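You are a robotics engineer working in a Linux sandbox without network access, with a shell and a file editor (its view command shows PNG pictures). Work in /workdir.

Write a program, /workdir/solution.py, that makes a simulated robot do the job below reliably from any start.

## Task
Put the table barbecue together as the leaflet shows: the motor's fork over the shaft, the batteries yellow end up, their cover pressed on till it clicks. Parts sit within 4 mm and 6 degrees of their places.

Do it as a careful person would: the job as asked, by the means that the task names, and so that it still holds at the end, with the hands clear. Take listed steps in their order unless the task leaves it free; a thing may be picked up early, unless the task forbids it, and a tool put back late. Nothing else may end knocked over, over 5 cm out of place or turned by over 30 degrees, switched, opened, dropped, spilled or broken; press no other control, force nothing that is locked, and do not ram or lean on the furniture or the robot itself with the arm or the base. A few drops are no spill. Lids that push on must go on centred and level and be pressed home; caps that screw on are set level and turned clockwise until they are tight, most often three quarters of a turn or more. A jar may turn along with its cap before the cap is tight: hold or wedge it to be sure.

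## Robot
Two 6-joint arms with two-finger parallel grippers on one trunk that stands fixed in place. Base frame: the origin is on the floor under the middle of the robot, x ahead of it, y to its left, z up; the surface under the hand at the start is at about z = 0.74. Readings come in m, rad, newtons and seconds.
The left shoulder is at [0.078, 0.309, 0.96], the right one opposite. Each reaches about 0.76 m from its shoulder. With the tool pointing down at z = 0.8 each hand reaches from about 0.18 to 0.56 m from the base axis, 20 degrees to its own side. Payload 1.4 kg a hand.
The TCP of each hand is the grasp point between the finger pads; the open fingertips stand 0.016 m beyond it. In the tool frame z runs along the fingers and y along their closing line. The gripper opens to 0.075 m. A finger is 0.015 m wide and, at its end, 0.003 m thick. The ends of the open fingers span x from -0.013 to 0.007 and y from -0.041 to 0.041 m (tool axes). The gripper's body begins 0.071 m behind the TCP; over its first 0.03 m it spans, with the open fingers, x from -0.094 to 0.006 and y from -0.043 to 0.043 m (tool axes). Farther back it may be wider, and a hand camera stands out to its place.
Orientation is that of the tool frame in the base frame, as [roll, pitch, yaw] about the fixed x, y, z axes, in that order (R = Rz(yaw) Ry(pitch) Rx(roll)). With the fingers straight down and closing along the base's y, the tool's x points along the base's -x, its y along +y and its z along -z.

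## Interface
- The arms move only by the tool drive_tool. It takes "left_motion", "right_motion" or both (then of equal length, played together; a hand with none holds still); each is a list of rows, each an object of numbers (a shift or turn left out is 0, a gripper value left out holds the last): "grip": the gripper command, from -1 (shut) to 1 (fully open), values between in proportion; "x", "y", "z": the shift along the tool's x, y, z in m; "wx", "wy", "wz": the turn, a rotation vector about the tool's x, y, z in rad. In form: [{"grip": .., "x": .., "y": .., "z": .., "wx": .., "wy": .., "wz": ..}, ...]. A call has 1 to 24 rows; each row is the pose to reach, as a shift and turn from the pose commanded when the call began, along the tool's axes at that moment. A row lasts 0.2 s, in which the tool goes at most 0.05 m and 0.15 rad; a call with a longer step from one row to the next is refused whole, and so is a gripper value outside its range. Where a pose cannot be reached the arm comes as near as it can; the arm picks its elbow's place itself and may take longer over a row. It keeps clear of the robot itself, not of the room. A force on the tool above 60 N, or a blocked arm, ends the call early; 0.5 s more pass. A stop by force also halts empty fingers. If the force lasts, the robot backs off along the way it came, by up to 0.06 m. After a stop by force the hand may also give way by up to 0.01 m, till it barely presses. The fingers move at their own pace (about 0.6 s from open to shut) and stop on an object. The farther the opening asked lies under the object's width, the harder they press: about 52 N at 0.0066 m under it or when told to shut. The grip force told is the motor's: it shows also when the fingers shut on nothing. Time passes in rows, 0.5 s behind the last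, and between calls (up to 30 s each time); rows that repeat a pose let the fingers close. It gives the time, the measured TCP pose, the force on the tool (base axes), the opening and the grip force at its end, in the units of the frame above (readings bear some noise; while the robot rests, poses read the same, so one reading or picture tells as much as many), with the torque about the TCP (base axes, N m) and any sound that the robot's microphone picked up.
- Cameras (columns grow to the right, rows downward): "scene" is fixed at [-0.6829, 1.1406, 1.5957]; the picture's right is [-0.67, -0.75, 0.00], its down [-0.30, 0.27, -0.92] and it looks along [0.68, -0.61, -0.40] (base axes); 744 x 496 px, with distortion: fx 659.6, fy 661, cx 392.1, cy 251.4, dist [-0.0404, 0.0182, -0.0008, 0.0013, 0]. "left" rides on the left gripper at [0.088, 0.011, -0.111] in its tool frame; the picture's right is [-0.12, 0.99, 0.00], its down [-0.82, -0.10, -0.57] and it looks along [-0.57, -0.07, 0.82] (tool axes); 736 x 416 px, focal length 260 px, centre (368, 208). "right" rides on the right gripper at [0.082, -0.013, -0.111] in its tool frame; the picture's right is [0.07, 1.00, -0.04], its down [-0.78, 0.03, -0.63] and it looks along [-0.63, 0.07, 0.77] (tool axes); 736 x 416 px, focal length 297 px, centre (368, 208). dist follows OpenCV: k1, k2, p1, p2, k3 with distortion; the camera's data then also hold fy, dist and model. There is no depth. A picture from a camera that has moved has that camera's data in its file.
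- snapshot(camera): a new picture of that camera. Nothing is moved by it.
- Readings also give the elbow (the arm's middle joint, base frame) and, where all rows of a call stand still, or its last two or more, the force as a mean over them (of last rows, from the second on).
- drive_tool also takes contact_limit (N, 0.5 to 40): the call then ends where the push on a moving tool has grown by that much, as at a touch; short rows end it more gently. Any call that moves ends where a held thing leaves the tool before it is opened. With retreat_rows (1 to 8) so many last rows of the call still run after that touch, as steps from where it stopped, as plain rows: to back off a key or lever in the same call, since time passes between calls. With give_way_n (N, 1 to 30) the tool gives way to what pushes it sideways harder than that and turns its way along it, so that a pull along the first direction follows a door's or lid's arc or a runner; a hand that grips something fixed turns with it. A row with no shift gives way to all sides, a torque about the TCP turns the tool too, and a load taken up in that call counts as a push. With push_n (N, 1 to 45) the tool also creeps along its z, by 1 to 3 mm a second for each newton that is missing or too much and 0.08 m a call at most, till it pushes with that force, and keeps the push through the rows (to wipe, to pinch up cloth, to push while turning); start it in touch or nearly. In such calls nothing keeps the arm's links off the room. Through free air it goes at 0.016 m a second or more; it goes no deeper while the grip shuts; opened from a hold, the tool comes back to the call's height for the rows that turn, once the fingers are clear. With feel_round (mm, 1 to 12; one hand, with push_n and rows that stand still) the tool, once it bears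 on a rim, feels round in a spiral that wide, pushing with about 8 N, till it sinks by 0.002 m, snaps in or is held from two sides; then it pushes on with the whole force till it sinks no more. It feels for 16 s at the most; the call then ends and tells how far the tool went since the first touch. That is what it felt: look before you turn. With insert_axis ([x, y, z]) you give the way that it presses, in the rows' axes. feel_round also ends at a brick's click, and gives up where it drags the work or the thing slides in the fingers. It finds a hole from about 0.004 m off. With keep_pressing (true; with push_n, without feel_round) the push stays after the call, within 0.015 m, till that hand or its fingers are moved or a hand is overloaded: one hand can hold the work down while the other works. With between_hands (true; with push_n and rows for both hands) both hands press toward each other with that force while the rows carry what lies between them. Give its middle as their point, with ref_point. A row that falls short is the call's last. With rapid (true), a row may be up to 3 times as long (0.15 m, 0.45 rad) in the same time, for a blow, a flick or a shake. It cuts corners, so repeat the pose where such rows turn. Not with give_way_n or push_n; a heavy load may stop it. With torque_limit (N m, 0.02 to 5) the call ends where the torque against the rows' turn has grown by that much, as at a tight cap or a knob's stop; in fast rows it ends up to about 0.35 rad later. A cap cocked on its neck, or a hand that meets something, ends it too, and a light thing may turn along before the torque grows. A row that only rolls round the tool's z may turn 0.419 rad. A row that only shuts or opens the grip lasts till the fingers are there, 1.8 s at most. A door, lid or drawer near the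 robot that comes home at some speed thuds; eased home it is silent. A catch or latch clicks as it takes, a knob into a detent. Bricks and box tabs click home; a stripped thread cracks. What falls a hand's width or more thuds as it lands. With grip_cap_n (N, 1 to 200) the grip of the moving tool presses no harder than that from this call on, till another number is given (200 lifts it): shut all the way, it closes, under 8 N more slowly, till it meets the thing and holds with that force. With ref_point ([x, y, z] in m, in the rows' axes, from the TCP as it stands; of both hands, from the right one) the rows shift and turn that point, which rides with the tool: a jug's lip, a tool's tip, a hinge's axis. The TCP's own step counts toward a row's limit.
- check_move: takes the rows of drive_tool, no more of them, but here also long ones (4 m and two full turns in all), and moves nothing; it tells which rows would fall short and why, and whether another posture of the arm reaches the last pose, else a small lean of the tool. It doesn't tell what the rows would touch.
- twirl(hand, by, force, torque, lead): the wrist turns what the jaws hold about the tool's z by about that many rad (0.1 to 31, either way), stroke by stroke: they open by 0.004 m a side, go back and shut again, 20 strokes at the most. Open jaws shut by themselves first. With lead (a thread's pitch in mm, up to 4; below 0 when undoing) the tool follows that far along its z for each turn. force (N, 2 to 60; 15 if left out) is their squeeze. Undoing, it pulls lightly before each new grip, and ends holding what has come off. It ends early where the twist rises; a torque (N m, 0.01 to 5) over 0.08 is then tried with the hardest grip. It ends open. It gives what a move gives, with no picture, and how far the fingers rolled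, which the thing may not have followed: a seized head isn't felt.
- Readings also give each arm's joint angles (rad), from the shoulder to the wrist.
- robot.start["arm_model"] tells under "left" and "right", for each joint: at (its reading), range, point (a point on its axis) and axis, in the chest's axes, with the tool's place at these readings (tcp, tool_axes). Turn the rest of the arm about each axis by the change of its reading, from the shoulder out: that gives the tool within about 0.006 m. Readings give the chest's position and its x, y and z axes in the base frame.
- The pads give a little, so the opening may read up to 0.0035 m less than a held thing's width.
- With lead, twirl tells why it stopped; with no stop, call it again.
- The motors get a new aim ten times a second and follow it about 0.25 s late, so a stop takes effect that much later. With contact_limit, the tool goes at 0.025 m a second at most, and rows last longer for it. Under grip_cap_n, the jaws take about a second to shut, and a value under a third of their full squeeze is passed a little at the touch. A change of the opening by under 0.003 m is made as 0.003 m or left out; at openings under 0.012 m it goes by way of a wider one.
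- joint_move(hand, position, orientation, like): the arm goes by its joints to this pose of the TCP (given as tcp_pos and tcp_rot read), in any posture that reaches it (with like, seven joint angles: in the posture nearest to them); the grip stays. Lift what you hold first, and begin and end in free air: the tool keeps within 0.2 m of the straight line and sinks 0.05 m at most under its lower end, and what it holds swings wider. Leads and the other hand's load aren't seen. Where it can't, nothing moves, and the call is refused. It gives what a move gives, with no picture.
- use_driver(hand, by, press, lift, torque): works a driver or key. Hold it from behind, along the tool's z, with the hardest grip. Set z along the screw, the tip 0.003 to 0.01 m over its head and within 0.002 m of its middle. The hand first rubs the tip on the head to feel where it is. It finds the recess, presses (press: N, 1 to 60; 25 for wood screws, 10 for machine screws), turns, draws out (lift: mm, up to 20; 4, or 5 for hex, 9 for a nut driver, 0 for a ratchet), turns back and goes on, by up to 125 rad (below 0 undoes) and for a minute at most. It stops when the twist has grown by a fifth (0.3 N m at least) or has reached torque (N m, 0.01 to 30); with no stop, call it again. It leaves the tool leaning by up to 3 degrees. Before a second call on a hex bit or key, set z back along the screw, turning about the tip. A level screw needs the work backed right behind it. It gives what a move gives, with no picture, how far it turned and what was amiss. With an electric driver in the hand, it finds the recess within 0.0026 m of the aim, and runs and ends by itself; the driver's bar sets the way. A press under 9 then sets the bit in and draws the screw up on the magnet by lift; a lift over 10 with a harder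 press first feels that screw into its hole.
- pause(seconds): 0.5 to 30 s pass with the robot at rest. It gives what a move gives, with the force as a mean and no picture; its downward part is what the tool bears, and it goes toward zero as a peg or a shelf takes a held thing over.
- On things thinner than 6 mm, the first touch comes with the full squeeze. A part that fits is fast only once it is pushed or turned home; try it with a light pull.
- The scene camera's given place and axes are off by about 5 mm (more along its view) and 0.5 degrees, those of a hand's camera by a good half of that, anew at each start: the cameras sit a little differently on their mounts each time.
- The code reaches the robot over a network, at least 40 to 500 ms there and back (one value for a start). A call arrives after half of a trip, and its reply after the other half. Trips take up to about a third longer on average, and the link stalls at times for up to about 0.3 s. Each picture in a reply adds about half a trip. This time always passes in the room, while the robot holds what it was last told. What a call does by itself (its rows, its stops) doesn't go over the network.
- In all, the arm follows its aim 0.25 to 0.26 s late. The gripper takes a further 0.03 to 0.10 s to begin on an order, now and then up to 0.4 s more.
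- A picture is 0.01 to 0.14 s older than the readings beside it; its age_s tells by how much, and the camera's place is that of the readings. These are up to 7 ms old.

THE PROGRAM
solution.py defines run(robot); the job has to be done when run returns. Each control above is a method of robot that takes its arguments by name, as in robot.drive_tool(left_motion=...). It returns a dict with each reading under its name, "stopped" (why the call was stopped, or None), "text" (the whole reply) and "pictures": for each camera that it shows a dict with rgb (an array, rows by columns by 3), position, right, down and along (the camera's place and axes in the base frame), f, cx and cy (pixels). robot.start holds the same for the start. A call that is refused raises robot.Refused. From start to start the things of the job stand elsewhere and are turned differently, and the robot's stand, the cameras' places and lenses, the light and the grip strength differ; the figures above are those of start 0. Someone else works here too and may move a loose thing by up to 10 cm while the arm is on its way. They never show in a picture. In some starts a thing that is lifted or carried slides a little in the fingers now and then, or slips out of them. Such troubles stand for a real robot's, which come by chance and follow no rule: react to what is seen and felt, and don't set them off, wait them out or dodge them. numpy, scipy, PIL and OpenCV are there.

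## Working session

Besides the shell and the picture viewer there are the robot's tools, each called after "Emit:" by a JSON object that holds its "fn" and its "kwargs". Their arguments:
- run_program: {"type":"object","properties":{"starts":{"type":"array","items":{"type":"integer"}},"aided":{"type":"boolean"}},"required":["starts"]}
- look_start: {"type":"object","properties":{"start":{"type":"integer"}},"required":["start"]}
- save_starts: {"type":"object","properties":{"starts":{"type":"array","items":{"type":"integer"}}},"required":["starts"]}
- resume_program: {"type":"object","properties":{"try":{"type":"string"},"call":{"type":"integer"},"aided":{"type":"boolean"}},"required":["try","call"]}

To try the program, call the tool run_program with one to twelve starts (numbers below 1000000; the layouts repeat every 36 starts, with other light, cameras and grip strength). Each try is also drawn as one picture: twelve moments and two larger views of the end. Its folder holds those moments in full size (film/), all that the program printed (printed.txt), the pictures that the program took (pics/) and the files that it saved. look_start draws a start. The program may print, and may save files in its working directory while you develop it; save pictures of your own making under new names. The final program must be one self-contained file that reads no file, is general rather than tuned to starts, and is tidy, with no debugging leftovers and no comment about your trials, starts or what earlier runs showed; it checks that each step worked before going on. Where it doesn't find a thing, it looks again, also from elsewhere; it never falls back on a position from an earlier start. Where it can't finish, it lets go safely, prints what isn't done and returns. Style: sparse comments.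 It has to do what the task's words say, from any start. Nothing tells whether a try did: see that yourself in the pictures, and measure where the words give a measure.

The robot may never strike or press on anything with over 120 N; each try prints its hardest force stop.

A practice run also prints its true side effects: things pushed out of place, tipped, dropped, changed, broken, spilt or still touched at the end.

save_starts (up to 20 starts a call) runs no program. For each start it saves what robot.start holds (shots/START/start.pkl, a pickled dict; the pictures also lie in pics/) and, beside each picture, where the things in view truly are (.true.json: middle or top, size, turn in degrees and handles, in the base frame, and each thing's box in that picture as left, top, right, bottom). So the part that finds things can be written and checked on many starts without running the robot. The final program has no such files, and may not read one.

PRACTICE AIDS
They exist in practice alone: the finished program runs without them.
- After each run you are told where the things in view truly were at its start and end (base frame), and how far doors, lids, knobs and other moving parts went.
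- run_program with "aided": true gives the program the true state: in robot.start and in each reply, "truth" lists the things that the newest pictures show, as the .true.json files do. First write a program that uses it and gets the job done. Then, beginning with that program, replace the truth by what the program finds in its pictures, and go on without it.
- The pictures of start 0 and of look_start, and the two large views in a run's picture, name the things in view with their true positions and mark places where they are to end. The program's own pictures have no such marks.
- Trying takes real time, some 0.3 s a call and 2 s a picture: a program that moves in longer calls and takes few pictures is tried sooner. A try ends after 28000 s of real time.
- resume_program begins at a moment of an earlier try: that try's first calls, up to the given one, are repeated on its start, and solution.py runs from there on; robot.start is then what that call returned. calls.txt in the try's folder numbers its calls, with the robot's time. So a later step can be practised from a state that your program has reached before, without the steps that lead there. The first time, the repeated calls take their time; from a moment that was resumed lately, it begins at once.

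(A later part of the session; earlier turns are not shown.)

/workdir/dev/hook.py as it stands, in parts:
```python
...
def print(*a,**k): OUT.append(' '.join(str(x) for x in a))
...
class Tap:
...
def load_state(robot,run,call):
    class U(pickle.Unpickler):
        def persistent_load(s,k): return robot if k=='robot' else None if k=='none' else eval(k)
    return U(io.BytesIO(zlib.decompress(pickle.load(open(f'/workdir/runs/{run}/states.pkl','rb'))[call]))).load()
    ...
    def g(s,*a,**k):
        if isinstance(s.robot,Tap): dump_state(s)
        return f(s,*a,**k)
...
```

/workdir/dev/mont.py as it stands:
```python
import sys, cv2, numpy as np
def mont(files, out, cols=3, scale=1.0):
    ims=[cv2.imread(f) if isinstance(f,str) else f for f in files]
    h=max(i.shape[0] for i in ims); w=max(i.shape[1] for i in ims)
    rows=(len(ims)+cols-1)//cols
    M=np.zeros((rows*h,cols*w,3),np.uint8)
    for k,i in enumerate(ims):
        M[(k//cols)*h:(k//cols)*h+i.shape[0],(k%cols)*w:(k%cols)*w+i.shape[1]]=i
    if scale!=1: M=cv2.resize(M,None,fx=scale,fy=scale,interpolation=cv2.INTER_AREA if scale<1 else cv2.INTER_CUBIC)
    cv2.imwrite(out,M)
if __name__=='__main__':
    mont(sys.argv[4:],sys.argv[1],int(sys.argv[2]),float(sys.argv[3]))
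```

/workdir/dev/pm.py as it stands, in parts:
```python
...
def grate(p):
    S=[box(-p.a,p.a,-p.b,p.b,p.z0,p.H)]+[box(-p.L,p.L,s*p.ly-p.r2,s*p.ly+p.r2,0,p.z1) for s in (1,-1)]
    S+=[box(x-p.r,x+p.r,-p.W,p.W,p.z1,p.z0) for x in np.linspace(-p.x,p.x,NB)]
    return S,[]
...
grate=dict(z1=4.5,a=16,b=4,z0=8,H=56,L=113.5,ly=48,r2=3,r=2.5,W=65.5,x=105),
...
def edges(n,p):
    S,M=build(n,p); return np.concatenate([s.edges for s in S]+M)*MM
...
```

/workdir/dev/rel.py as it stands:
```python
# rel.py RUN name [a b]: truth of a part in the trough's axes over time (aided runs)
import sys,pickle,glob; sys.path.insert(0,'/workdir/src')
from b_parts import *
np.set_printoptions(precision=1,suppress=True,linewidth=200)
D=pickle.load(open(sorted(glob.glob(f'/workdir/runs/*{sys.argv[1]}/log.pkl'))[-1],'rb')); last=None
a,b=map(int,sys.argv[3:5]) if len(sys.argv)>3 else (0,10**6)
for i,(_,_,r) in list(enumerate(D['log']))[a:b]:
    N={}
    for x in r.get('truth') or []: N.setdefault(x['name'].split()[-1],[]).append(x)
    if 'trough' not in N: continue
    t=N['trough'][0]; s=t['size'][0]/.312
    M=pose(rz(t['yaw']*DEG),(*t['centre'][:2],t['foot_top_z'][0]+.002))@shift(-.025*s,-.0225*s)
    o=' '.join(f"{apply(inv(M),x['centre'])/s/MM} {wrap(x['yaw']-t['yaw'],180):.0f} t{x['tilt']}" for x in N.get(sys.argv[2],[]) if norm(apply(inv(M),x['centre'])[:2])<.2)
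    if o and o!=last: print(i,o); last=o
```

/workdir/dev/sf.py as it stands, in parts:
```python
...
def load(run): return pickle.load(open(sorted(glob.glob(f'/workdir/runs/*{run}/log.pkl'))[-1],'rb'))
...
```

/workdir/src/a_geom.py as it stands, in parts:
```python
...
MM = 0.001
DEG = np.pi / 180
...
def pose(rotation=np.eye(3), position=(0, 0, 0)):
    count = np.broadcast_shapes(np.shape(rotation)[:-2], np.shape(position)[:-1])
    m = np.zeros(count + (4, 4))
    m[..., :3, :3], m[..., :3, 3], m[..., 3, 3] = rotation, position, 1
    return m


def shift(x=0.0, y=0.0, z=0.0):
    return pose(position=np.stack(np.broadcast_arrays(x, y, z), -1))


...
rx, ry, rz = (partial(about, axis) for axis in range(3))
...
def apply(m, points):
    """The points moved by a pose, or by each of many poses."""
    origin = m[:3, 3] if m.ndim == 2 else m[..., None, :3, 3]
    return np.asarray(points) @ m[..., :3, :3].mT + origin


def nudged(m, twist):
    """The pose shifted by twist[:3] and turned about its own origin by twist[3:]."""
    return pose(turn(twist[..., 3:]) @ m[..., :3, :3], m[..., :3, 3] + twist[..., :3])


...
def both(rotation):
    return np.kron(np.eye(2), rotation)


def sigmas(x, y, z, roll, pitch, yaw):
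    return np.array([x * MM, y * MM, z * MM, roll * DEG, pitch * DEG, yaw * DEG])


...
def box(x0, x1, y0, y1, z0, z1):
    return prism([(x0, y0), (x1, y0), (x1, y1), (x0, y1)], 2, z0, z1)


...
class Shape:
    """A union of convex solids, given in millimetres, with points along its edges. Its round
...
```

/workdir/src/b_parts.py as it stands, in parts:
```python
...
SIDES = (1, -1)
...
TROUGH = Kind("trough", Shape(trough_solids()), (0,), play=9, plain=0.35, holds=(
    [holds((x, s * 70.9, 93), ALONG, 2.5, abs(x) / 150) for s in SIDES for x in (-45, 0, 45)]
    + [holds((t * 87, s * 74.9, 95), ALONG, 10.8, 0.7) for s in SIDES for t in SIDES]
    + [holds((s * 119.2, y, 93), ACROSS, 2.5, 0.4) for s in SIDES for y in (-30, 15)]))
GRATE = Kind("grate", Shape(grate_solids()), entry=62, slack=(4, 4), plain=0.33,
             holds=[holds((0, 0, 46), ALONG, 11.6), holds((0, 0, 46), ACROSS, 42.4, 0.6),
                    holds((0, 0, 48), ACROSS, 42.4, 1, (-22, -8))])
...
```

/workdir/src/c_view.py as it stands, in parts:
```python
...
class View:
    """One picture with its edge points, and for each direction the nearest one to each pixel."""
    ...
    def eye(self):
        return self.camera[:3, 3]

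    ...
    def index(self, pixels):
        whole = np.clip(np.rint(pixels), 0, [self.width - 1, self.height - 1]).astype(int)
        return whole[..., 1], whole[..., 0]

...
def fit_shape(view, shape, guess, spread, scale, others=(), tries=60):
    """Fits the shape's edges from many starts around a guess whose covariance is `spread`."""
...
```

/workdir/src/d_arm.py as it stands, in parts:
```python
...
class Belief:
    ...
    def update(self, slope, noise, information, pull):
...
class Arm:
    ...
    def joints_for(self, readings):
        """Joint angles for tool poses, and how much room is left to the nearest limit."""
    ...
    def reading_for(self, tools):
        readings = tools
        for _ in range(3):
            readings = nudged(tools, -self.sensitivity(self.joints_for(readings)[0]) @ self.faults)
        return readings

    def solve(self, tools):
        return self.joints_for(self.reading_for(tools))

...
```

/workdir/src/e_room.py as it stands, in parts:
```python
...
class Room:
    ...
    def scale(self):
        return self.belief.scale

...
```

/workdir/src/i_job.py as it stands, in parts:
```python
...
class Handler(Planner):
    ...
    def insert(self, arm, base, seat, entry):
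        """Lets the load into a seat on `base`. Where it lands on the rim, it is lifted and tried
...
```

View /workdir/view/a.png

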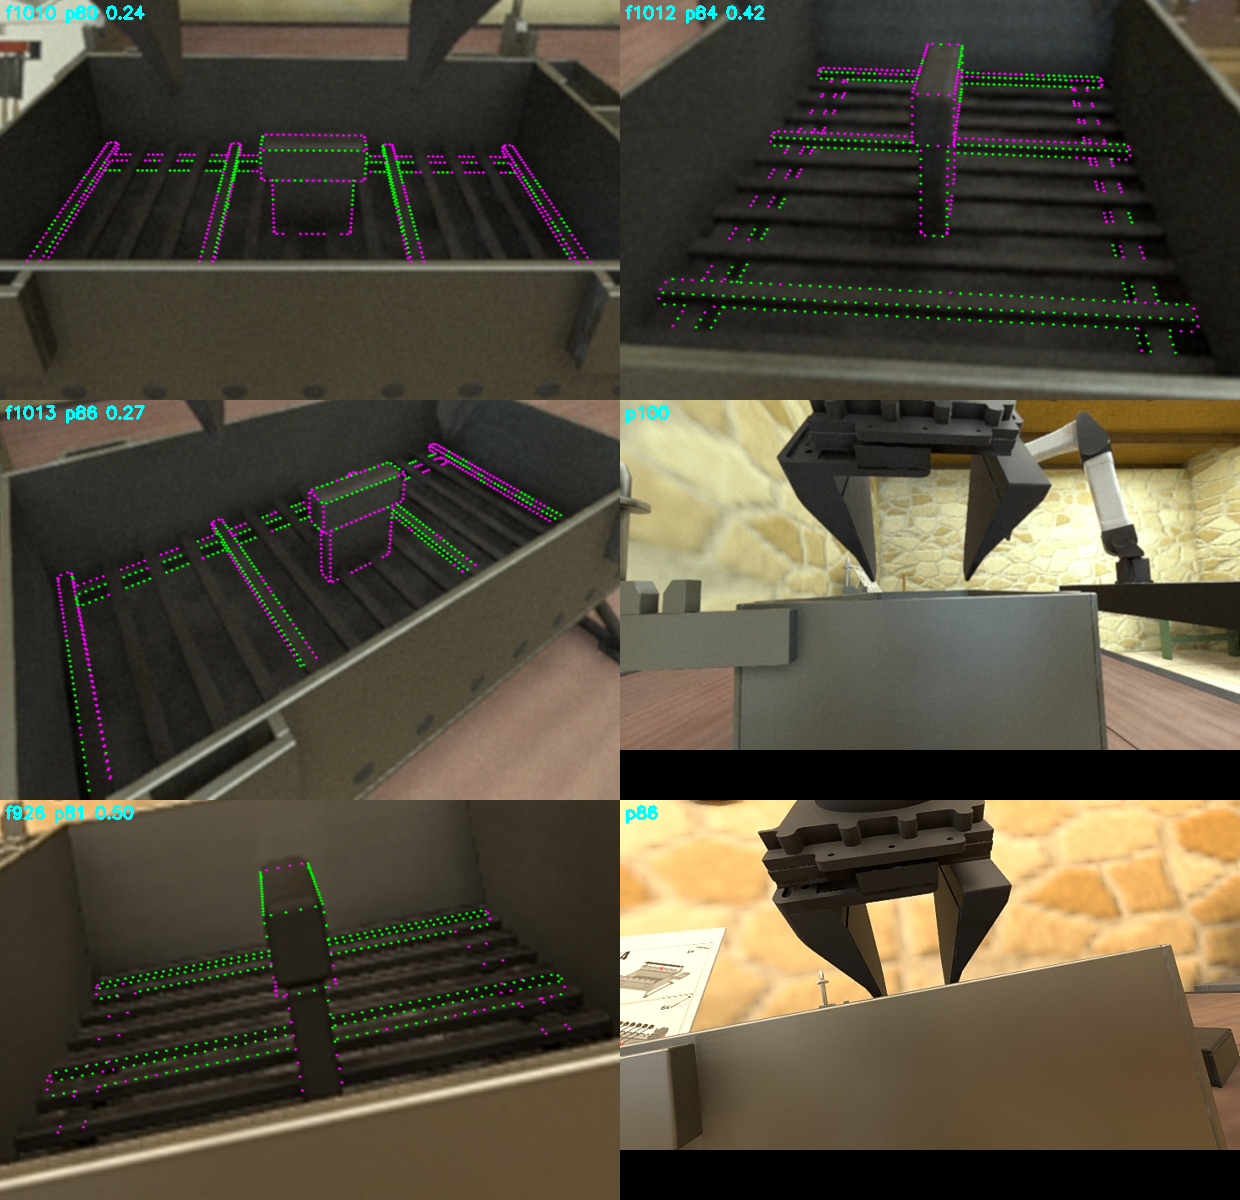

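```bash
cd /workdir && awk '/^STATE/{s=1} s' runs/028_start30/out.txt | head -n 330 | awk '/^ +fit/{k=$4 $5; sub(/ scale.*/,""); gsub(/ +/," "); if(k!=last&&p)print p; p=$0;last=k;next} /slide/{next} {if(p)print p; p=""; gsub(/ +/," "); print substr($0,1,110)}' | head -n 64; python dev/rel.py 028_start30 grate 36 100 | head -n 36
```

```text
STATE 31
 cost 0.6 0.6
 fit 640 pic 35 trough 0.65/1631 d [-0.7 -0.6 0.8 -0.1 -0. 0.1]
NOTE grate:r5@30 36
 fit 642 pic 37 grate 0.70/2413 d [-0.6 1.5 -1.2 -0.1 0.3 0.3]
 fit 644 pic 40 grate 0.62/2501 d [-0.7 0.9 -0.1 -0. 0.1 0.2]
 width 0.011 miss [-0.99 -1.66 0.17 -0.08 0.07 0.09]
 offset [-0.68 0.22 1.13 0.01 0.02 0.04]
 fit 645 pic 43 grate 0.65/2593 d [ 0. 0.2 0.3 0.2 -0. -0.1]
STATE 45
 TIGHT 0.48 at 6/100 all 7 noload 17 arms 280 trunk 7 [ 1. 0.27 0.77 -1.56 0.21 0.4 ] [ 0.65 0.69 -0.37 -0.8 -
 fit 647 pic 48 trough 0.36/609 d [-0.3 1.6 0.1 0.1 -0. -0.9]
 fit 659 pic 48 grate 0.33/2536 d [ 4.9 0.5 -2.8 -0.1 -1.4 0.1]
 over [-0. -0.] [-1.73 -1.45 69.16 0.01 0.52 -0.08] miss [-1.12 -1.63 -3.5 -0.08 0.53 -0.07] [ 5. 4.4 -0.9]
 fit 661 pic 50 trough 0.50/902 d [ 4.3 1. -0.5 0.1 -0.1 0.1]
 fit 670 pic 50 grate 0.20/2652 d [ 0.2 -0.1 -1.1 -0.2 0.5 0.2]
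NOTE slid1 51
 fit 673 pic 50 grate 0.27/2542 d [ 5.5 0.2 -2.9 -0.4 -1. -0. ]
 over [-0. -0.] [-0.46 -0.27 66.44 0.16 0.05 0.02] miss [-0.39 -0.47 -1.19 0.14 0.08 0.03] [ 3. 2.5 -1.5]
 over [-0. -0.] [ 0.01 0.42 65.04 0.21 -0.01 0.05] miss [-0.02 0.22 1.41 0.21 0.02 0.06] [ 0.6 0.6 -1.5]
 down 59 [0.33 0.12 1.83 0.21 0.01 0.05] [ 0.5 0.2 -0.7]
 down 55 [0.27 0.53 1.43 0.22 0.01 0.05] [-3. -1. -3.]
 down 51 [-0.09 0.93 1.54 0.21 0.06 0.17] [-0.2 -0.8 -0.9]
 down 47 [-0.25 0.74 1.85 0.23 -0.01 0.05] [ 0.1 -0.1 -0.9]
 down 43 [ 0.89 0.74 1.66 0.23 -0.01 0.05] [-1.1 -0.5 -1.9]
 down 39 [-0.77 -0.15 0.48 0.1 0.13 0.04] [ 0. 0.7 -2. ]
 down 35 [ 1.38 0.46 3.18 0.34 -0.53 -0.07] [-0.6 -0.4 0. ]
NOTE x 60
 over [-0.89 -1.78] [-1.05 -1.77 66.63 -0. -0.04 -0.11] miss [-0.24 0. -1.02 -0. -0.03 -0.11] [ 4.5 4.5 -2.1]
 over [-0.89 -1.78] [-0.46 -2.05 64.23 -0. -0.04 -0.11] miss [ 0.43 -0.2 0.59 0. -0.04 -0.11] [-0.8 -0.3 -2. ]
 down 59 [ 0.17 -0. 1.11 0.02 -0.1 -0.11] [-1.6 -0.4 -3.1]
 down 55 [ 0.31 0. 1.92 0.12 -0.09 -0.06] [ 2. 2.2 -2.6]
 down 51 [-0.16 -0.19 2.73 0.03 -0.11 -0.12] [ 1.2 0.3 -1.9]
 down 47 [-0.22 -0.29 2.74 0.15 -0.21 -0.06] [ 0.2 1.6 -1.3]
 down 43 [-0.18 -0.48 2.15 0.13 -0.1 -0.06] [ 1.3 0.2 -2.3]
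 down 39 [-0.75 -0.57 2.47 0.04 -0.13 -0.12] [ 0.5 0.8 -1.9]
 down 35 [-0.21 0.03 2.98 0.18 -0.34 -0.06] [-0.6 0.2 -1.6]
 down 31 [ 2.93 1.04 4.6 0.32 -1.02 -0.29] [-1.6 -1.6 1.1]
 down 27 [ 4.17 1.25 5.21 0.34 -1.13 -0.29] [-3.3 -1.8 1.3]
 down 23 [ 4. 1.46 7.13 0.37 -1.25 -0.29] [0.7 1.2 7.1]
NOTE x 73
 fit 675 pic 74 trough 0.48/759 d [-0. 0.2 0.7 0. -0.1 0.1]
 fit 684 pic 74 grate 0.29/2717 d [-3.2 -0.8 -1.8 0.1 -1.3 0.2]
NOTE slid12 75
 fit 687 pic 74 grate 0.29/2818 d [-4.5 -1.1 2.4 0.6 -4.5 0.3]
 over [ 2.67 -0. ] [ 4.14 -0.77 69.41 -0.21 -0.05 -0.18] miss [ 1.48 -0.35 1.77 -0.21 -0.06 -0.18] [-6.9 -5.5 
 over [ 2.67 -0. ] [ 2.37 -0.06 61.91 -0.15 -0.01 -0.1 ] miss [-0.37 0.07 -1.74 -0.16 -0.01 -0.1 ] [ 3.6 2.3 -
 down 59 [-0.63 0.17 -1.73 -0.14 -0.08 0.01] [ 3.9 3. -1. ]
 down 55 [ 0.4 0.98 -0.02 0.04 0.06 0.07] [-6. -4.6 -3.6]
 down 51 [ 0.22 0.99 0.49 -0.05 0.03 0.01] [-1. -1.7 -1.7]
 down 47 [-0.55 1.2 0.3 -0.06 0.09 0.07] [-3.1 -2.6 -1.9]
 down 43 [-0.32 1.01 1.51 -0.06 0.08 0.07] [ 0.3 -0.1 -2.2]
 down 39 [-0.19 0.62 1.53 -0.05 0.07 0.01] [ 1.2 1. -1.2]
 down 35 [-0.26 0.23 0.64 -0.07 0.18 0.01] [-2.6 -2.7 -2.8]
 down 31 [-0.33 0.24 0.76 -0.05 0.06 0.01] [-1.1 -1.4 -2.3]
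 down 27 [0.21 0.86 1.47 0.07 0.02 0.07] [ 0.4 -0.2 -1. ]
 down 23 [-0.96 -0.23 0.09 -0.05 0.11 0.01] [ 1.2 1.7 -1.7]
 down 19 [-0.03 0.98 2.1 0.1 -0.11 0.07] [-0.7 -1.3 -0.1]
 down 15 [ 1.4 1.69 4.62 0.2 -0.62 -0.1 ] [-3. -1.5 1.4]
NOTE x 89
 over [-2.67 0.89] [-2.48 -0.07 67.07 -0.07 0.12 0.15] miss [ 0.45 -0.86 -0.58 -0.09 0.11 0.15] [ 3. 2.7 -1.6]
 over [-2.67 0.89] [-2.77 1.93 64.66 -0.02 0.12 0.29] miss [-0.1 1.04 1.03 -0.04 0.11 0.29] [ 1.2 1.1 -1.9]
 down 59 [-0.58 0.93 0.15 -0.04 0.11 0.29] [ 2.1 1. -0.5]
 down 55 [-0.55 0.84 1.36 -0.02 0.04 0.29] [-0.9 -0.7 -2.2]
47 [ -0.3  -0.3 157. ] 0 t11
49 [  2.7  -0.8 144.8] 0 t11
51 [  4.9  -0.1 143.8] -1 t12
52 [  5.1   0.9 142.7] -1 t12
53 [  5.1   0.9 137.6] -1 t12
54 [  5.1   0.9 132.5] -1 t12
55 [  5.1   0.9 129.5] -1 t12
56 [  5.1   0.9 125.4] -1 t12
57 [  6.1   0.7 121.3] -1 t12
58 [  3.9   0.  116.2] -1 t12
59 [  7.1   0.6 115.2] -1 t13
60 [  7.1   0.6 148.9] -1 t12
61 [  3.7  -1.  142.7] -1 t12
62 [  3.7  -1.  141.7] -1 t12
63 [  3.7  -1.  136.6] -1 t12
64 [  3.7  -1.  132.5] -1 t12
65 [  3.7  -1.  130.5] -1 t12
66 [  3.7  -1.  126.4] -1 t12
67 [  3.7  -1.  121.3] -1 t12
68 [  2.6  -1.8 117.3] -1 t12
69 [  3.7  -1.  114.2] -1 t12
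70 [  7.9  -0.6 112.2] -1 t14
71 [  9.9  -0.9 109.1] -1 t16
72 [ 10.1   0.1 108.1] -1 t17
73 [  6.8  -1.5 148.9] -1 t15
75 [ 10.3   1.1 160.1] -1 t16
76 [  9.1   0.2 150.9] -1 t15
77 [  8.1   0.4 145.8] -1 t16
78 [  9.2   1.3 144.8] -1 t16
79 [  9.2   1.3 140.7] -1 t15
80 [  9.2   1.3 136.6] -1 t15
81 [  9.2   1.3 133.6] -1 t15
82 [  8.2   1.4 129.5] -1 t15
83 [  8.1   0.4 124.4] -1 t15
84 [  8.1   0.4 120.3] -1 t15
85 [  9.2   1.3 117.3] -1 t15
```

```bash
cd /workdir && cat dev/tr.py; python dev/tr.py 028_start30 grate 40 50; cat /tmp/sl.py; python - <<'EOF'
import pickle
D=pickle.load(open('/workdir/runs/028_start30/log.pkl','rb'))
for i in range(42,49):
    n,k,r=D['log'][i]; print(i,n,len(k.get('right_motion',[])),r.get('clock'),r.get('right_tcp_pos'),r.get('right_tcp_rot'),r.get('right_gripper_width'),r.get('right_grip_force'))
EOF
grep -h TIGHT runs/028_*/out.txt | cut -c1-90
```

```text
# tr.py RUN names from to: truth entries in the log
import sys; sys.path.insert(0,'/workdir/dev')
import pickle,glob
D=pickle.load(open(sorted(glob.glob(f'/workdir/runs/*{sys.argv[1]}/log.pkl'))[-1],'rb')); a,b=int(sys.argv[3]),int(sys.argv[4])
for i,(n,k,r) in list(enumerate(D['log']))[a:b]:
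    t=r.get('truth') or []
    if isinstance(t,dict): t=t['things']
    o=[f"{x['name'].split()[-1]} {x['centre']} {x['yaw']} t{x.get('tilt')} {x['foot_top_z']} "+str({k:v for k,v in x.items() if k not in('name','centre','yaw','tilt','size','foot_top_z')} or '') for x in t if x['name'].split()[-1] in sys.argv[2].split(',')]
    if o and o!=globals().get('last'): print(i,' | '.join(x for x in o if x not in globals().get('last',[]))); last=o
40 grate [0.235, 0.0, 0.757] -100.0 t0 [0.73, 0.785] 
44 grate [0.231, -0.004, 0.771] -100.0 t1 [0.741, 0.801] 
45 grate [0.234, 0.0, 0.775] -100.0 t0 [0.747, 0.803] 
46 grate [0.312, -0.131, 1.335] -95.0 t72 [1.216, 1.455] 
47 grate [0.486, -0.008, 0.884] -171.0 t11 [0.835, 0.932] 
49 grate [0.489, -0.008, 0.872] -171.0 t11 [0.823, 0.92] 
import pickle,glob,os,numpy as np
for f in sorted(glob.glob('runs/*/out.txt')):
    if 'held thing left' not in open(f).read(): continue
    L=pickle.load(open(f.replace('out.txt','log.pkl'),'rb'))['log']; last=-9
    for i,(n,k,r) in enumerate(L):
        if 'held thing left' in r.get('text','') and i>last+2:
            last=i; side=[s for s in('left','right') if s+'_motion' in k or k.get('hand')==s][0]
            j=max(j for j in range(i) if any(x.get('grip')==-1 for x in L[j][1].get(side+'_motion',[])))
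            a,b=L[j][2],r
            moved=[(x['name'].split()[-1],x['centre'],x.get('tilt')) for x in (L[min(i+3,len(L)-1)][2].get('truth') or []) if min([np.linalg.norm(np.subtract(x['centre'],y['centre'])) for y in a.get('truth') or [] if y['name']==x['name']]+[1])>.004]
            print(f.split('/')[1],i,'dt',round(b['clock']-a['clock'],1),'w',a[side+'_gripper_width'],(np.subtract(b[side+'_tcp_pos'],a[side+'_tcp_pos'])*1000).round(),moved[:2])
42 drive_tool 2 114.2 [0.2329, 0.0003, 0.785] [-3.119, 0.543, -1.679] 0.011 54.0
43 snapshot 0 None None None None None
44 drive_tool 4 116.5 [0.2306, -0.0027, 0.799] [-3.127, 0.527, -1.682] 0.011 53.3
45 drive_tool 3 118.0 [0.2325, 0.0008, 0.803] [-3.121, 0.538, -1.679] 0.011 54.2
46 drive_tool 24 128.4 [0.2884, -0.1335, 1.3474] [-1.71, 0.63, -1.267] 0.011 54.5
47 drive_tool 20 133.3 [0.4791, -0.0074, 0.9114] [-3.126, 0.508, -2.929] 0.011 54.3
48 snapshot 0 None None None None None
  TIGHT 0.58 at 6/71 all 6 noload 21 arms 355 motor 6 [-0.78  0.16  0.81 -1.05 -0.09 -0.66
  TIGHT 0.17 at 0/40 all -3 noload 2 arms 160 rack of the rests -3 [-1.2   1.33 -1.19 -0.0
  TIGHT 0.17 at 0/40 all -3 noload 2 arms 160 rack of the rests -3 [-1.2   1.33 -1.19 -0.0
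  TIGHT -0.93 at 1/49 all -6 noload 20 arms 169 rack of the rests -6 [-1.2   1.33 -1.19 -0
  TIGHT 0.48 at 6/100 all 7 noload 17 arms 280 trunk 7 [ 1.    0.27  0.77 -1.56  0.21  0.4
```

```bash
cd /workdir && cat > dev/v.sh <<'EOF'
#!/bin/bash
# v.sh RUN from-pattern nlines : folded log from a pattern on
awk -v P="$2" 'index($0,P){s=1} s' /workdir/runs/$1/out.txt | awk '/^ +fit/{k=$4 $5; sub(/ scale.*/,""); gsub(/ +/," "); if(k!=last&&p)print p; p=$0;last=k;next} /slide/{next} {if(p)print p; p=""; gsub(/ +/," "); print substr($0,1,'${W:-130}')}' | grep -v "${X:-^$}" | head -n ${3:-30}
EOF
chmod +x dev/v.sh; W=260 dev/v.sh 028_start24 "rest:l13" 22; python dev/tr.py 028_start24 rest,block 170 190;  W=260 dev/v.sh 028_start28 "rest:r36" 24; python dev/tr.py 028_start28 rest,block 180 215; cat > dev/c.py <<'EOF'
import pickle,sys,glob
D=pickle.load(open(sorted(glob.glob(f'/workdir/runs/*{sys.argv[1]}/log.pkl'))[-1],'rb')); s=sys.argv[2]
for i in range(int(sys.argv[3]),min(len(D['log']),int(sys.argv[4]))):
    n,k,r=D['log'][i]
    if n!='snapshot': print(i,n[:5],len(k.get(s+'_motion',[])),r.get('clock'),*[r.get(s+x) for x in('_tcp_pos','_tcp_rot','_gripper_width','_contact_force')])
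EOF
python dev/c.py 028_start24 left 172 190; python dev/c.py 028_start28 right 186 196
```

```text
NOTE rest:l13@0 174
 fit 939 pic 176 rack of the rests 0.78/1061 d [-3.1 -1.8 0.1 -0.2 0. -0.2]
 fit 941 pic 176 spit rest 0.73/1034 d [ 0.2 -1.8 -0.2 3.5 0.4 0. ]
 fit 943 pic 179 rack of the rests 0.89/986 d [-1.5 -0.3 0.6 -0. -0.1 0. ]
 fit 945 pic 179 spit rest 0.72/1081 d [-0. -0. 0. -0.1 0. 0.1]
 width 0.0035 miss [-0.09 1.18 2.71 -0.17 -0.6 0.03]
 offset [-0.32 1.79 2.37 0.39 -0.53 0.07]
 fit 946 pic 182 spit rest 0.59/672 d [ 0.9 1. -0.5 1.2 0.3 -0.1]
 !! 183 drive_tool {'left hand out of reach, approached as far as the arm can': 'row 2 (row 2: joint 4 at its end (1 is at the shoulder); short by 0.008 m and 0.0 rad)'}
NOTE [the left arm was stopped #184] 184
STATE 183
NOTE back 184
 TIGHT 0.17 at 0/40 all -3 noload 2 arms 160 rack of the rests -3 [-1.2 1.33 -1.19 -0.04 0.02 -1.85] [-1.2 1.2 -1.07 -0.1 0.03 -1.85]
NOTE [the left arm finds no free way #184] 184
STATE 183
NOTE back 184
 TIGHT 0.17 at 0/40 all -3 noload 2 arms 160 rack of the rests -3 [-1.2 1.33 -1.19 -0.04 0.02 -1.85] [-1.2 1.2 -1.07 -0.1 0.03 -1.85]
NOTE [the left arm finds no free way #184] 184
STATE 183
NOTE [the left arm finds no free way #184] 184
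STATE 183
NOTE [the left arm finds no free way #184] 184
170 rest [0.325, -0.168, 0.772] 7.0 t3 [0.739, 0.805]  | rest [0.371, 0.091, 0.854] 13.0 t0 [0.821, 0.887] 
183 rest [0.323, -0.168, 0.777] 7.0 t3 [0.742, 0.811] 
NOTE rest:r36@10 187
 fit 1134 pic 188 rack of the rests 0.75/1151 d [ 1. -2.1 -0.1 -0. -0.1 0.1]
 fit 1136 pic 188 spit rest 0.53/988 d [ 0.7 0.9 -0.1 0.9 -0.1 -0.1]
 fit 1138 pic 191 rack of the rests 0.74/1132 d [ 0.5 -1.1 0.1 -0. -0. -0.1]
 fit 1140 pic 191 spit rest 0.53/1094 d [ 0.2 -0.2 -0. 0.5 -0. -0.1]
 !! 193 drive_tool {'stopped in row 1 (right hand)': 'the force on the tool passed its limit at 67 N (the readings are from after the stop); the commanded pose is now the measured one'}
NOTE [the right arm was stopped #194] 194
STATE 193
 cost 0.7 0.1
NOTE rest:r57@0 194
 fit 1142 pic 197 rack of the rests 0.70/1440 d [-0.3 -0.7 0.6 -0. -0.2 -0.1]
 fit 1144 pic 197 spit rest 0.52/1028 d [ 0.1 -0.1 -0.3 0.7 -0.1 0.1]
 fit 1146 pic 200 rack of the rests 0.68/1307 d [-0.2 -0. -0. -0. -0. 0. ]
 fit 1148 pic 200 spit rest 0.45/814 d [ 0. 0. -0.2 0.2 -0. 0.1]
 width 0.0 miss [-4.93 -0.55 16.38 -0.64 1.33 -0.29]
NOTE [the spit rest was not gripped well #205] 205
STATE 204
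 cost 0.8 0.1
NOTE rest:r38@30 205
 fit 1150 pic 207 rack of the rests 0.76/1046 d [ 0.3 -0.2 0.8 0. 0.1 0.1]
 fit 1152 pic 207 spit rest 0.56/972 d [-0.2 -0. -0. 0.9 -0.1 -0.1]
 fit 1154 pic 210 rack of the rests 0.77/1084 d [-0.1 0.5 -0.2 -0. 0. 0.1]
 fit 1156 pic 210 spit rest 0.56/1069 d [ 0.1 0.1 -0. 1.3 -0.1 0. ]
 width 0.0034 miss [-0.26 0.3 -0.35 -0.02 -0.19 0.04]
180 rest [0.391, -0.36, 0.788] -4.0 t10 [0.755, 0.82]  | rest [0.496, -0.048, 0.873] 69.0 t0 [0.839, 0.907] 
182 rest [0.496, -0.048, 0.87] 69.0 t0 [0.837, 0.903] 
192 rest [0.392, -0.36, 0.787] -4.0 t10 [0.755, 0.82] 
193 rest [0.392, -0.36, 0.788] -4.0 t10 [0.755, 0.82] 
194 rest [0.389, -0.36, 0.788] -4.0 t10 [0.755, 0.82] 
201 rest [0.389, -0.36, 0.787] -4.0 t10 [0.754, 0.82] 
204 rest [0.388, -0.36, 0.788] -4.0 t10 [0.755, 0.82] 
209 rest [0.389, -0.36, 0.788] -4.0 t10 [0.755, 0.82] 
211 rest [0.4, -0.361, 0.788] -4.0 t9 [0.755, 0.82] 
212 rest [0.4, -0.357, 0.788] -4.0 t3 [0.755, 0.821] 
214 rest [0.396, -0.356, 0.814] -4.0 t3 [0.778, 0.849] 
172 drive 2 415.1 [0.3522, 0.0954, 0.9289] [3.08, 0.328, -2.953] 0.0648 [0.3, 0.0, -0.4]
174 drive 24 422.0 [0.3268, -0.1156, 0.8683] [-3.133, -0.047, 0.579] 0.0648 [-4.4, 8.2, -0.7]
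175 drive 5 424.0 [0.2946, -0.1612, 0.8431] [-3.098, 0.005, 0.1] 0.0648 [1.2, -3.2, -0.2]
177 drive 2 426.3 [0.2939, -0.1612, 0.8417] [-3.086, 0.008, 0.098] 0.019 [1.3, -2.3, 0.0]
178 drive 2 427.6 [0.2929, -0.1676, 0.8374] [-3.129, -0.016, 0.092] 0.019 [1.3, -0.5, -2.0]
180 drive 6 430.5 [0.2921, -0.1657, 0.8046] [-3.044, 0.0, 0.093] 0.019 [-1.5, 2.7, -0.2]
181 drive 2 432.0 [0.2927, -0.1651, 0.8039] [-3.046, 0.0, 0.093] 0.0035 [1.6, -2.8, 1.7]
183 drive 5 434.0 [0.2904, -0.1643, 0.8087] [-3.044, 0.01, 0.093] 0.0035 [-1.6, 3.9, -1.6]
187 drive 18 392.4 [0.3802, -0.3572, 0.8729] [3.13, 0.241, 3.073] 0.0655 [-0.5, -0.1, 2.2]
189 drive 2 394.7 [0.3801, -0.3574, 0.8727] [3.13, 0.241, 3.072] 0.0189 [-0.2, -1.0, 1.1]
190 drive 5 396.6 [0.3878, -0.3591, 0.8429] [3.119, 0.246, 3.068] 0.0189 [-0.3, 0.2, 0.2]
192 drive 5 399.2 [0.384, -0.3586, 0.8294] [3.121, 0.213, 3.068] 0.0187 [-6.6, 3.4, 50.3]
193 drive 2 400.3 [0.387, -0.3681, 0.8376] [-3.117, 0.229, 3.077] 0.0 [0.7, -0.1, 19.8]
194 drive 5 402.3 [0.3508, -0.3555, 0.8616] [3.102, 0.054, 3.066] 0.0 [-0.3, 0.4, -1.3]
195 joint 0 403.3 [0.353, -0.3571, 0.8699] [3.108, 0.068, 3.068] 0.0 [2.4, 0.2, -1.2]
```

```bash
cd /workdir && sed -n '/^SHOULDER/,/^PAD/p' src/d_arm.py | head -30; grep -n "LIMITS" src/d_arm.py; python dev/tr.py 028_start28 rest 0 182 | cut -c1-120 | grep "0.39[0-9], -0.3[56]"; cat > /tmp/t3.py <<'EOF'
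import sys,os,pickle,time
sys.path.insert(0,'/workdir'); import solution; from solution import *
P=builtins.print
np.set_printoptions(precision=3)
job=load_state(None,'028_start24',183); a=job.arms[0]
P('droop',a.droop*1000, a.joints_for(a.reading))
c=nudged(a.reading_for(a.aim),-a.droop)
for h in (0,.01,.02,.03): P(a.joints_for(shift(z=-h)@c), a.solve(shift(z=-h)@a.aim)[1])
D=pickle.load(open('/workdir/runs/028_start24/log.pkl','rb'))
for i in (180,181,183): P(D['log'][i][2]['left_joint angles'])
P(D['log'][0][2]['arm_model']['left']['joints'][3] if 'joints' in D['log'][0][2]['arm_model']['left'] else str(D['log'][0][2]['arm_model']['left'])[:900])
EOF
python /tmp/t3.py; grep -h "out of reach" runs/02[2-8]*/out.txt | cut -c1-250 | head
```

```text
SHOULDER, UPPER_ARM = np.array([0.02, 0, 0]), np.array([0, 0, 0.264])
FOREARM, WRIST = np.array([0.245, 0, 0.06]), np.array([0, 0, -0.074])
HAND = np.array([0.044, 0, 0.1663])
WIDEST = 0.075
PAD = 0.0075  # from the TCP to the middle of the pads' ends
88:LIMITS = np.array([[-2.5, -1.535, -1.33, -3.106, -1.535, -2.059],
90:INNER_LIMITS = LIMITS + [[0.05, 0.05, 0.2, 0.05, 0.05, 0.03], [-0.03] * 6]
181:        spare = np.minimum(angles - LIMITS[0], LIMITS[1] - angles).min(-1)
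0 rest [0.392, -0.353, 0.788] -4.0 t3 [0.755, 0.821]  | rest [0.395, -0.312, 0.788] -4.0 t3 [0.755, 0.821] 
164 rest [0.391, -0.36, 0.788] -4.0 t10 [0.755, 0.82]  | rest [0.395, -0.312, 0.788] -4.0 t0 [0.755, 0.821] 
droop [-0.029  1.044 -1.735  1.567  3.895  1.138] (array([-1.197,  1.33 , -1.19 , -0.043,  0.017, -1.851]), np.float64(0.008220939499861274))
(array([-1.197,  1.354, -1.331,  0.074,  0.022, -1.853]), np.float64(-0.109011142323124)) -0.10893658202155562
(array([-1.197,  1.373, -1.331,  0.055,  0.022, -1.853]), np.float64(-0.09027666348315763)) -0.09014059176420028
(array([-1.197,  1.392, -1.331,  0.036,  0.022, -1.853]), np.float64(-0.07140021845330677)) -0.0712082292598207
(array([-1.197,  1.411, -1.331,  0.017,  0.022, -1.853]), np.float64(-0.0523937840289693)) -0.052151601827014143
[1.199, 1.356, 0.0, 0.346, 1.534, 1.597, -1.85]
[1.197, 1.335, 0.0, 0.389, 1.51, 1.597, -1.852]
[1.197, 1.337, 0.0, 0.365, 1.538, 1.588, -1.852]
{'at': [0.1857, 0.10856, 0.0, 1.59279, 1.4467, 1.56608, 0.18396], 'range': [[-2.58309, 3.01942], [-1.53589, 2.05949], [0.0, 0.0], [0.03491, 3.05433], [-1.53589, 1.53589], [0.03491, 3.10669], [-2.05949, 2.05949]], 'point': [[0.06, 0.3, -0.0409], [0.0797, 0.2963, 0.0], [0.0797, 0.2963, 0.0], [0.1078, 0.291, 0.2624], [0.3542, 0.2447, 0.29], [0.3925, 0.2375, 0.2158], [0.3535, 0.2447, 0.1807]], 'axis': [[0.0, 0.0, -1.0], [0.1846, 0.9828, 0.0], [0.0, 0.0, 0.0], [0.1846, 0.9828, 0.0], [0.1846, 0.9828, 0.0], [0.9828, -0.1846, -0.0065], [0.0072, 0.0034, 1.0]], 'slides': [False, False, False, False, False, False, False], 'tcp': [0.3085, 0.2443, 0.0501], 'tool_axes': [[-1.0, 0.0017, 0.0072], [0.0016, 1.0, -0.0034], [-0.0072, -0.0034, -1.0]]}
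   !! 183 drive_tool {'left hand out of reach, approached as far as the arm can': 'row 2 (row 2: joint 4 at its end (1 is at the shoulder); short by 0.008 m and 0.0 rad)'}
```

```bash
cd /workdir && cat > /tmp/gr0.py <<'EOF'
import sys,pickle,glob; sys.path.insert(0,'/workdir/dev')
from sf import *
OUT=[]
for f in sorted(glob.glob('/workdir/runs/02[48]_*/log.pkl')):
    D=pickle.load(open(f,'rb')); rel={}; 
    for i,(_,_,r) in enumerate(D['log']):
        N={}
        for x in r.get('truth') or []: N.setdefault(x['name'].split()[-1],[]).append(x)
        if 'trough' in N and 'grate' in N:
            t=N['trough'][0]; s=t['size'][0]/.312; x=N['grate'][0]
            M=pose(rz(t['yaw']*DEG),(*t['centre'][:2],t['foot_top_z'][0]+.002))@shift(-.025*s,-.0225*s)
            rel[i]=apply(inv(M),x['centre'])/s/MM
    G={};T={}
    for F in D['fits']:
        if F['kind']=='grate': G[F['pic']]=F
        if F['kind']=='trough': T[F['pic']]=F
    for p,F in G.items():
        if p in rel and p in T and norm(rel[p]-[0,0,75])<7 and F['length']>200 and p<190:
            j=max(j for j in range(p) if 'left_gripper_width' in D['log'][j][2]); c=list(D['log'][p][2]['pictures'])[0]
            if D['log'][j][2][c+'_gripper_width']<.05: continue
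            OUT.append(dict(run=f.split('/')[3],p=p,pic=D['log'][p][2]['pictures'][c],mask=D['masks'][p],camera=T[p]['camera'],trough=T[p]['at'],scale=T[p]['scale'],rel=rel[p]))
pickle.dump(OUT,open('/tmp/grate.pkl','wb')); print(len(OUT))
last=None
for o in OUT:
    k=(o['run'][2:],o['rel'][:2].round().tolist())
    if k!=last: print(k[0][-2:],o['p'],k[1],end='; '); last=k
EOF
python /tmp/gr0.py; sed -n '/^class Solid/,/^class Belief/p' src/a_geom.py
```

```text
106
40 156 [2.0, 4.0]; 42 82 [-2.0, -0.0]; 42 101 [-1.0, 3.0]; 42 131 [-0.0, 0.0]; 43 79 [-0.0, 0.0]; 43 98 [-3.0, 2.0]; 43 144 [1.0, -0.0]; 48 77 [1.0, -1.0]; 48 98 [4.0, -4.0]; 48 144 [1.0, -0.0]; 49 100 [-1.0, -0.0]; 49 119 [2.0, 2.0]; 49 164 [-2.0, 0.0]; 51 89 [0.0, -2.0]; 51 108 [2.0, -2.0]; 51 157 [-1.0, 1.0]; 54 79 [-1.0, -0.0]; 54 129 [-1.0, -4.0]; 54 170 [0.0, -1.0]; 55 81 [-1.0, 1.0]; 55 101 [1.0, 0.0]; 21 114 [-1.0, 0.0]; 21 133 [-1.0, 3.0]; 21 184 [1.0, -0.0]; 23 72 [-0.0, 1.0]; 23 91 [-0.0, 3.0]; 23 141 [-0.0, -0.0]; 24 78 [-0.0, -1.0]; 24 101 [-1.0, -3.0]; 24 143 [1.0, 0.0]; 28 95 [0.0, 1.0]; 28 112 [-1.0, -4.0]; 28 157 [1.0, -0.0]; 29 77 [-0.0, 2.0]; 31 73 [-0.0, 0.0]; 31 92 [1.0, 4.0]; 31 132 [-1.0, -1.0]; 32 81 [-1.0, 0.0]; 32 181 [-0.0, 1.0]; class Solid:
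    """A convex solid between two rings of corners. Edges are rows of x, y, z and a radius."""

    def __init__(self, low, high, edges=None):
        low, high = np.asarray(low, float), np.asarray(high, float)
        self.corners = np.r_[low, high]
        if edges is None:
            edges = np.r_[ring_edges(low), ring_edges(high), with_radius(np.stack([low, high], 1))]
        self.edges = edges


def with_radius(pairs):
    return np.concatenate([pairs, np.zeros((len(pairs), 2, 1))], 2)


def ring_edges(ring):
    return with_radius(np.stack([ring, np.roll(ring, 1, 0)], 1))


def circle(centre, axis, radius):
    a = unit(np.cross(axis, np.eye(3)[np.argmin(np.abs(axis))]))
    b = np.cross(unit(np.asarray(axis, float)), a)
    t = np.arange(24)[:, None] * np.pi / 12
    return np.asarray(centre) + radius / np.cos(np.pi / 24) * (np.cos(t) * a + np.sin(t) * b)


def prism(outline, axis, low, high):
    outline = np.asarray(outline, float)
    return Solid(np.insert(outline, axis, low, 1), np.insert(outline, axis, high, 1))


def box(x0, x1, y0, y1, z0, z1):
    return prism([(x0, y0), (x1, y0), (x1, y1), (x0, y1)], 2, z0, z1)


def walls(x0, x1, y0, y1, z0, z1, t):
    return [box(x0, x1, y0, y0 + t, z0, z1), box(x0, x1, y1 - t, y1, z0, z1),
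            box(x0, x0 + t, y0 + t, y1 - t, z0, z1), box(x1 - t, x1, y0 + t, y1 - t, z0, z1)]


def rod(a, b, ra, rb=None, rims=(True, True)):
    a, b = np.asarray(a, float), np.asarray(b, float)
    rb = ra if rb is None else rb
    rings = circle(a, b - a, ra), circle(b, b - a, rb)
    edges = [np.array([[[*a, side * ra], [*b, side * rb]] for side in (1, -1)])]
    edges += [ring_edges(ring) for ring, sharp in zip(rings, rims) if sharp]
    return Solid(*rings, np.concatenate(edges))


class Shape:
    """A union of convex solids, given in millimetres, with points along its edges. Its round
    solids may look thicker or thinner by the share `ragged`."""

    def __init__(self, solids, marks=(), step=2.5, ragged=0.0):
        self.ragged = ragged
        faces = [np.unique(ConvexHull(s.corners).equations.round(3), axis=0) for s in solids]
        self.first = np.cumsum([0] + [len(f) for f in faces[:-1]])
        self.faces = (np.concatenate(faces) * [1, 1, 1, MM]).astype(np.float32)
        self.hulls = [s.corners * MM for s in solids]
        self.corners = np.concatenate(self.hulls)
        self.low, self.high = self.corners.min(0), self.corners.max(0)
        self.middle = (self.low + self.high) / 2
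        self.extent = norm(self.corners - self.middle, axis=1).max()

        edges = np.concatenate([s.edges for s in solids] + list(marks)) * MM
        along = edges[:, 1] - edges[:, 0]
        length = norm(along[:, :3], axis=1)
        count = np.maximum(1, np.round(length / (step * MM))).astype(int)
        index = np.repeat(np.arange(len(edges)), count)
        share = np.concatenate([(np.arange(n) + 0.5) / n for n in count])
        samples = edges[index, 0] + share[:, None] * along[index]
        tangent = unit(along[index, :3])

        a = unit(np.cross(tangent, [0.53, 0.64, 0.55]))
        b = np.cross(tangent, a)
        filled = sum(self.depth(samples[:, :3] + 0.4 * MM * (np.cos(t) * a + np.sin(t) * b)) > 0
                     for t in np.arange(16) * np.pi / 8)
        marked = index >= len(edges) - sum(len(m) for m in marks)
        keep = marked | (samples[:, 3] != 0) | (filled < 8)
        self.source = index[keep], share[keep]  # build: drop
        self.points, self.radius = samples[keep, :3], samples[keep, 3]
        self.tangent, self.length = tangent[keep], (length / count)[index][keep]
        probes = np.r_[self.corners, self.points]
        self.probes = probes[np.unique(np.floor(probes / 0.012), axis=0, return_index=True)[1]]

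    def joined(self, pieces):
        """This shape as it looks with other shapes on it, each at a pose in its axes."""
        whole = copy(self)
        for shape, at in pieces:
            whole.first = np.r_[whole.first, len(whole.faces) + shape.first]
            whole.faces = np.r_[whole.faces, np.float32(shape.faces @ inv(at))]
            whole.points = np.r_[whole.points, apply(at, shape.points)]
            whole.tangent = np.r_[whole.tangent, shape.tangent @ at[:3, :3].T]
            whole.radius = np.r_[whole.radius, shape.radius]
            whole.length = np.r_[whole.length, shape.length]
        return whole

    def heights(self, points):
        return self.faces[:, :3] @ points.T.astype(np.float32) + self.faces[:, 3:]

    def depth(self, points):
        """How far each point lies inside the shape; outside, about minus its distance."""
        return -np.maximum.reduceat(self.heights(points), self.first).min(0)

    def distance(self, points, within):
        """About how far each point is from the shape; only roughly where that is over `within`."""
        far = norm(points - points.clip(self.low, self.high), axis=-1)
        near = far < within
        if near.any():
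            far[near] = np.maximum(-self.depth(points[near]), np.where(far[near] > 0, far[near], -1))
        return far

    def hides(self, eye, points, margin=-0.2 * MM):
        if len(points) * len(self.faces) > 300000:
            return np.concatenate([self.hides(eye, some, margin) for some in np.array_split(points, 2)])
        start = self.heights(eye[None]) - np.float32(margin)
        rate = self.heights(points) - np.float32(margin) - start
        rate[np.abs(rate) < 1e-9] = 1e-9
        at = -start / rate
        enter = np.maximum.reduceat(np.where(rate < 0, at, 0), self.first)
        leave = np.minimum.reduceat(np.where(rate > 0, at, 1), self.first)
        return (np.maximum(enter, 0) < np.minimum(leave, 1)).any(0)

    def outline(self, eye):
        """Edge points as seen from the eye; those of round solids lie on the silhouette."""
        side = unit(np.cross(self.tangent, self.points - eye))
        return self.points + self.radius[:, None] * side
```

```bash
cd /workdir && cat > /tmp/gr1.py <<'EOF'
import sys,pickle,glob; sys.path.insert(0,'/workdir/dev')
from sf import *
S=pickle.load(open('/tmp/grate.pkl','rb'))
def mk(o,k):
    p=dict(o['pic']); rgb=cv2.imdecode(p['rgb'],1); m=np.unpackbits(o['mask']).reshape(rgb.shape[:2])
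    p.update(rgb=cv2.resize(rgb,None,fx=1/k,fy=1/k,interpolation=cv2.INTER_AREA),f=p['f']/k,cx=p['cx']/k,cy=p['cy']/k)
    v=View(p,o['camera']); v.clear=np.ascontiguousarray(v.clear*m[::k,::k]); return v
def shp(keep):
    bars=[box(x-2.6,x+2.6,-65.5,65.5,6.5,9.8) for x in np.linspace(-111,111,14)]
    for i,b in enumerate(bars):
        if i not in keep: b.edges=b.edges[:0]
    return Shape([box(-16.5,16.5,-3.7,3.7,9.8,39.8),box(-20.7,20.7,-5.5,5.5,39.8,54.4)]+[box(-113.5,113.5,s*53.1,s*58.7,0,6.5) for s in SIDES]+bars)
if __name__=='__main__':
  for name,sh in (('now',GRATE.shape),('ends',shp((0,13))),('all',shp(range(14)))):
    for k in (1,2):
        E=[]
        for o in S:
            v=mk(o,k); g=o['trough']@shift(z=.0477*o['scale']); B=both(g[:3,:3])*sigmas(2.4,2.4,.5,.4,.3,.6)
            f=fit_shape(v,sh,g,B@B.T,o['scale'],[(TROUGH.shape,o['trough']@pose(np.eye(3)*o['scale']))],60)
            E.append([*(apply(inv(g)@f.at,[0,0,.027])[:2]/MM-o['rel'][:2]),f.score])
        E=np.array(E); e=norm(E[:,:2],axis=1)
        print(name,k,'err pct',np.percentile(e,[50,80,90,95,100]).round(1),'score',np.percentile(E[:,2],[0,5,10,25,50]).round(2),[(S[i]['run'][-2:],S[i]['p']) for i in np.nonzero(e>3)[0]])
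EOF
python /tmp/gr1.py
```

```text
now 1 err pct [0.9 1.7 2.2 3.3 5.5] score [0.24 0.27 0.37 0.41 0.46] [('40', 158), ('29', 77), ('29', 80), ('29', 88), ('29', 108), ('29', 140), ('29', 172), ('32', 108)]
now 2 err pct [1.8 3.8 4.9 5.  6.8] score [0.09 0.12 0.14 0.17 0.25] [('40', 158), ('42', 103), ('49', 121), ('54', 129), ('55', 103), ('23', 93), ('28', 112), ('29', 77), ('29', 80), ('29', 82), ('29', 88), ('29', 95), ('29', 97), ('29', 103), ('29', 111), ('29', 113), ('29', 119), ('29', 127), ('29', 129), ('29', 135), ('29', 137), ('29', 143), ('29', 151), ('29', 153), ('29', 159), ('29', 161), ('29', 167), ('29', 169), ('29', 172), ('31', 94), ('32', 108)]
ends 1 err pct [1.  1.8 2.4 3.2 5.6] score [0.21 0.25 0.29 0.32 0.37] [('40', 158), ('29', 77), ('29', 82), ('29', 108), ('29', 140), ('29', 172), ('32', 81), ('32', 140)]
ends 2 err pct [2.  3.4 4.2 4.6 6.7] score [0.06 0.09 0.12 0.15 0.22] [('40', 158), ('42', 103), ('43', 100), ('43', 103), ('48', 77), ('49', 121), ('54', 129), ('55', 103), ('23', 93), ('28', 112), ('29', 77), ('29', 80), ('29', 82), ('29', 86), ('29', 88), ('29', 97), ('29', 103), ('29', 111), ('29', 113), ('29', 119), ('29', 127), ('29', 129), ('29', 137), ('29', 143), ('29', 151), ('29', 153), ('29', 159), ('29', 161), ('29', 169), ('29', 172), ('31', 94), ('31', 132)]
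all 1 err pct [0.9 2.  3.3 3.8 5.6] score [0.26 0.32 0.39 0.44 0.52] [('40', 158), ('42', 133), ('29', 77), ('29', 80), ('29', 88), ('29', 97), ('29', 103), ('29', 108), ('29', 113), ('29', 137), ('29', 140), ('29', 145), ('29', 153), ('29', 161), ('29', 169), ('29', 172), ('32', 108)]
all 2 err pct [1.9 4.1 5.1 5.4 7.2] score [0.1  0.13 0.15 0.2  0.25] [('40', 158), ('42', 103), ('49', 121), ('54', 129), ('23', 93), ('24', 101), ('29', 77), ('29', 80), ('29', 84), ('29', 88), ('29', 95), ('29', 97), ('29', 103), ('29', 105), ('29', 111), ('29', 113), ('29', 119), ('29', 127), ('29', 129), ('29', 135), ('29', 137), ('29', 143), ('29', 145), ('29', 151), ('29', 153), ('29', 159), ('29', 161), ('29', 167), ('29', 169), ('29', 172), ('31', 94), ('32', 89), ('32', 91), ('32', 97), ('32', 99), ('32', 108), ('32', 110), ('32', 118), ('32', 129), ('32', 137), ('32', 181)]
```

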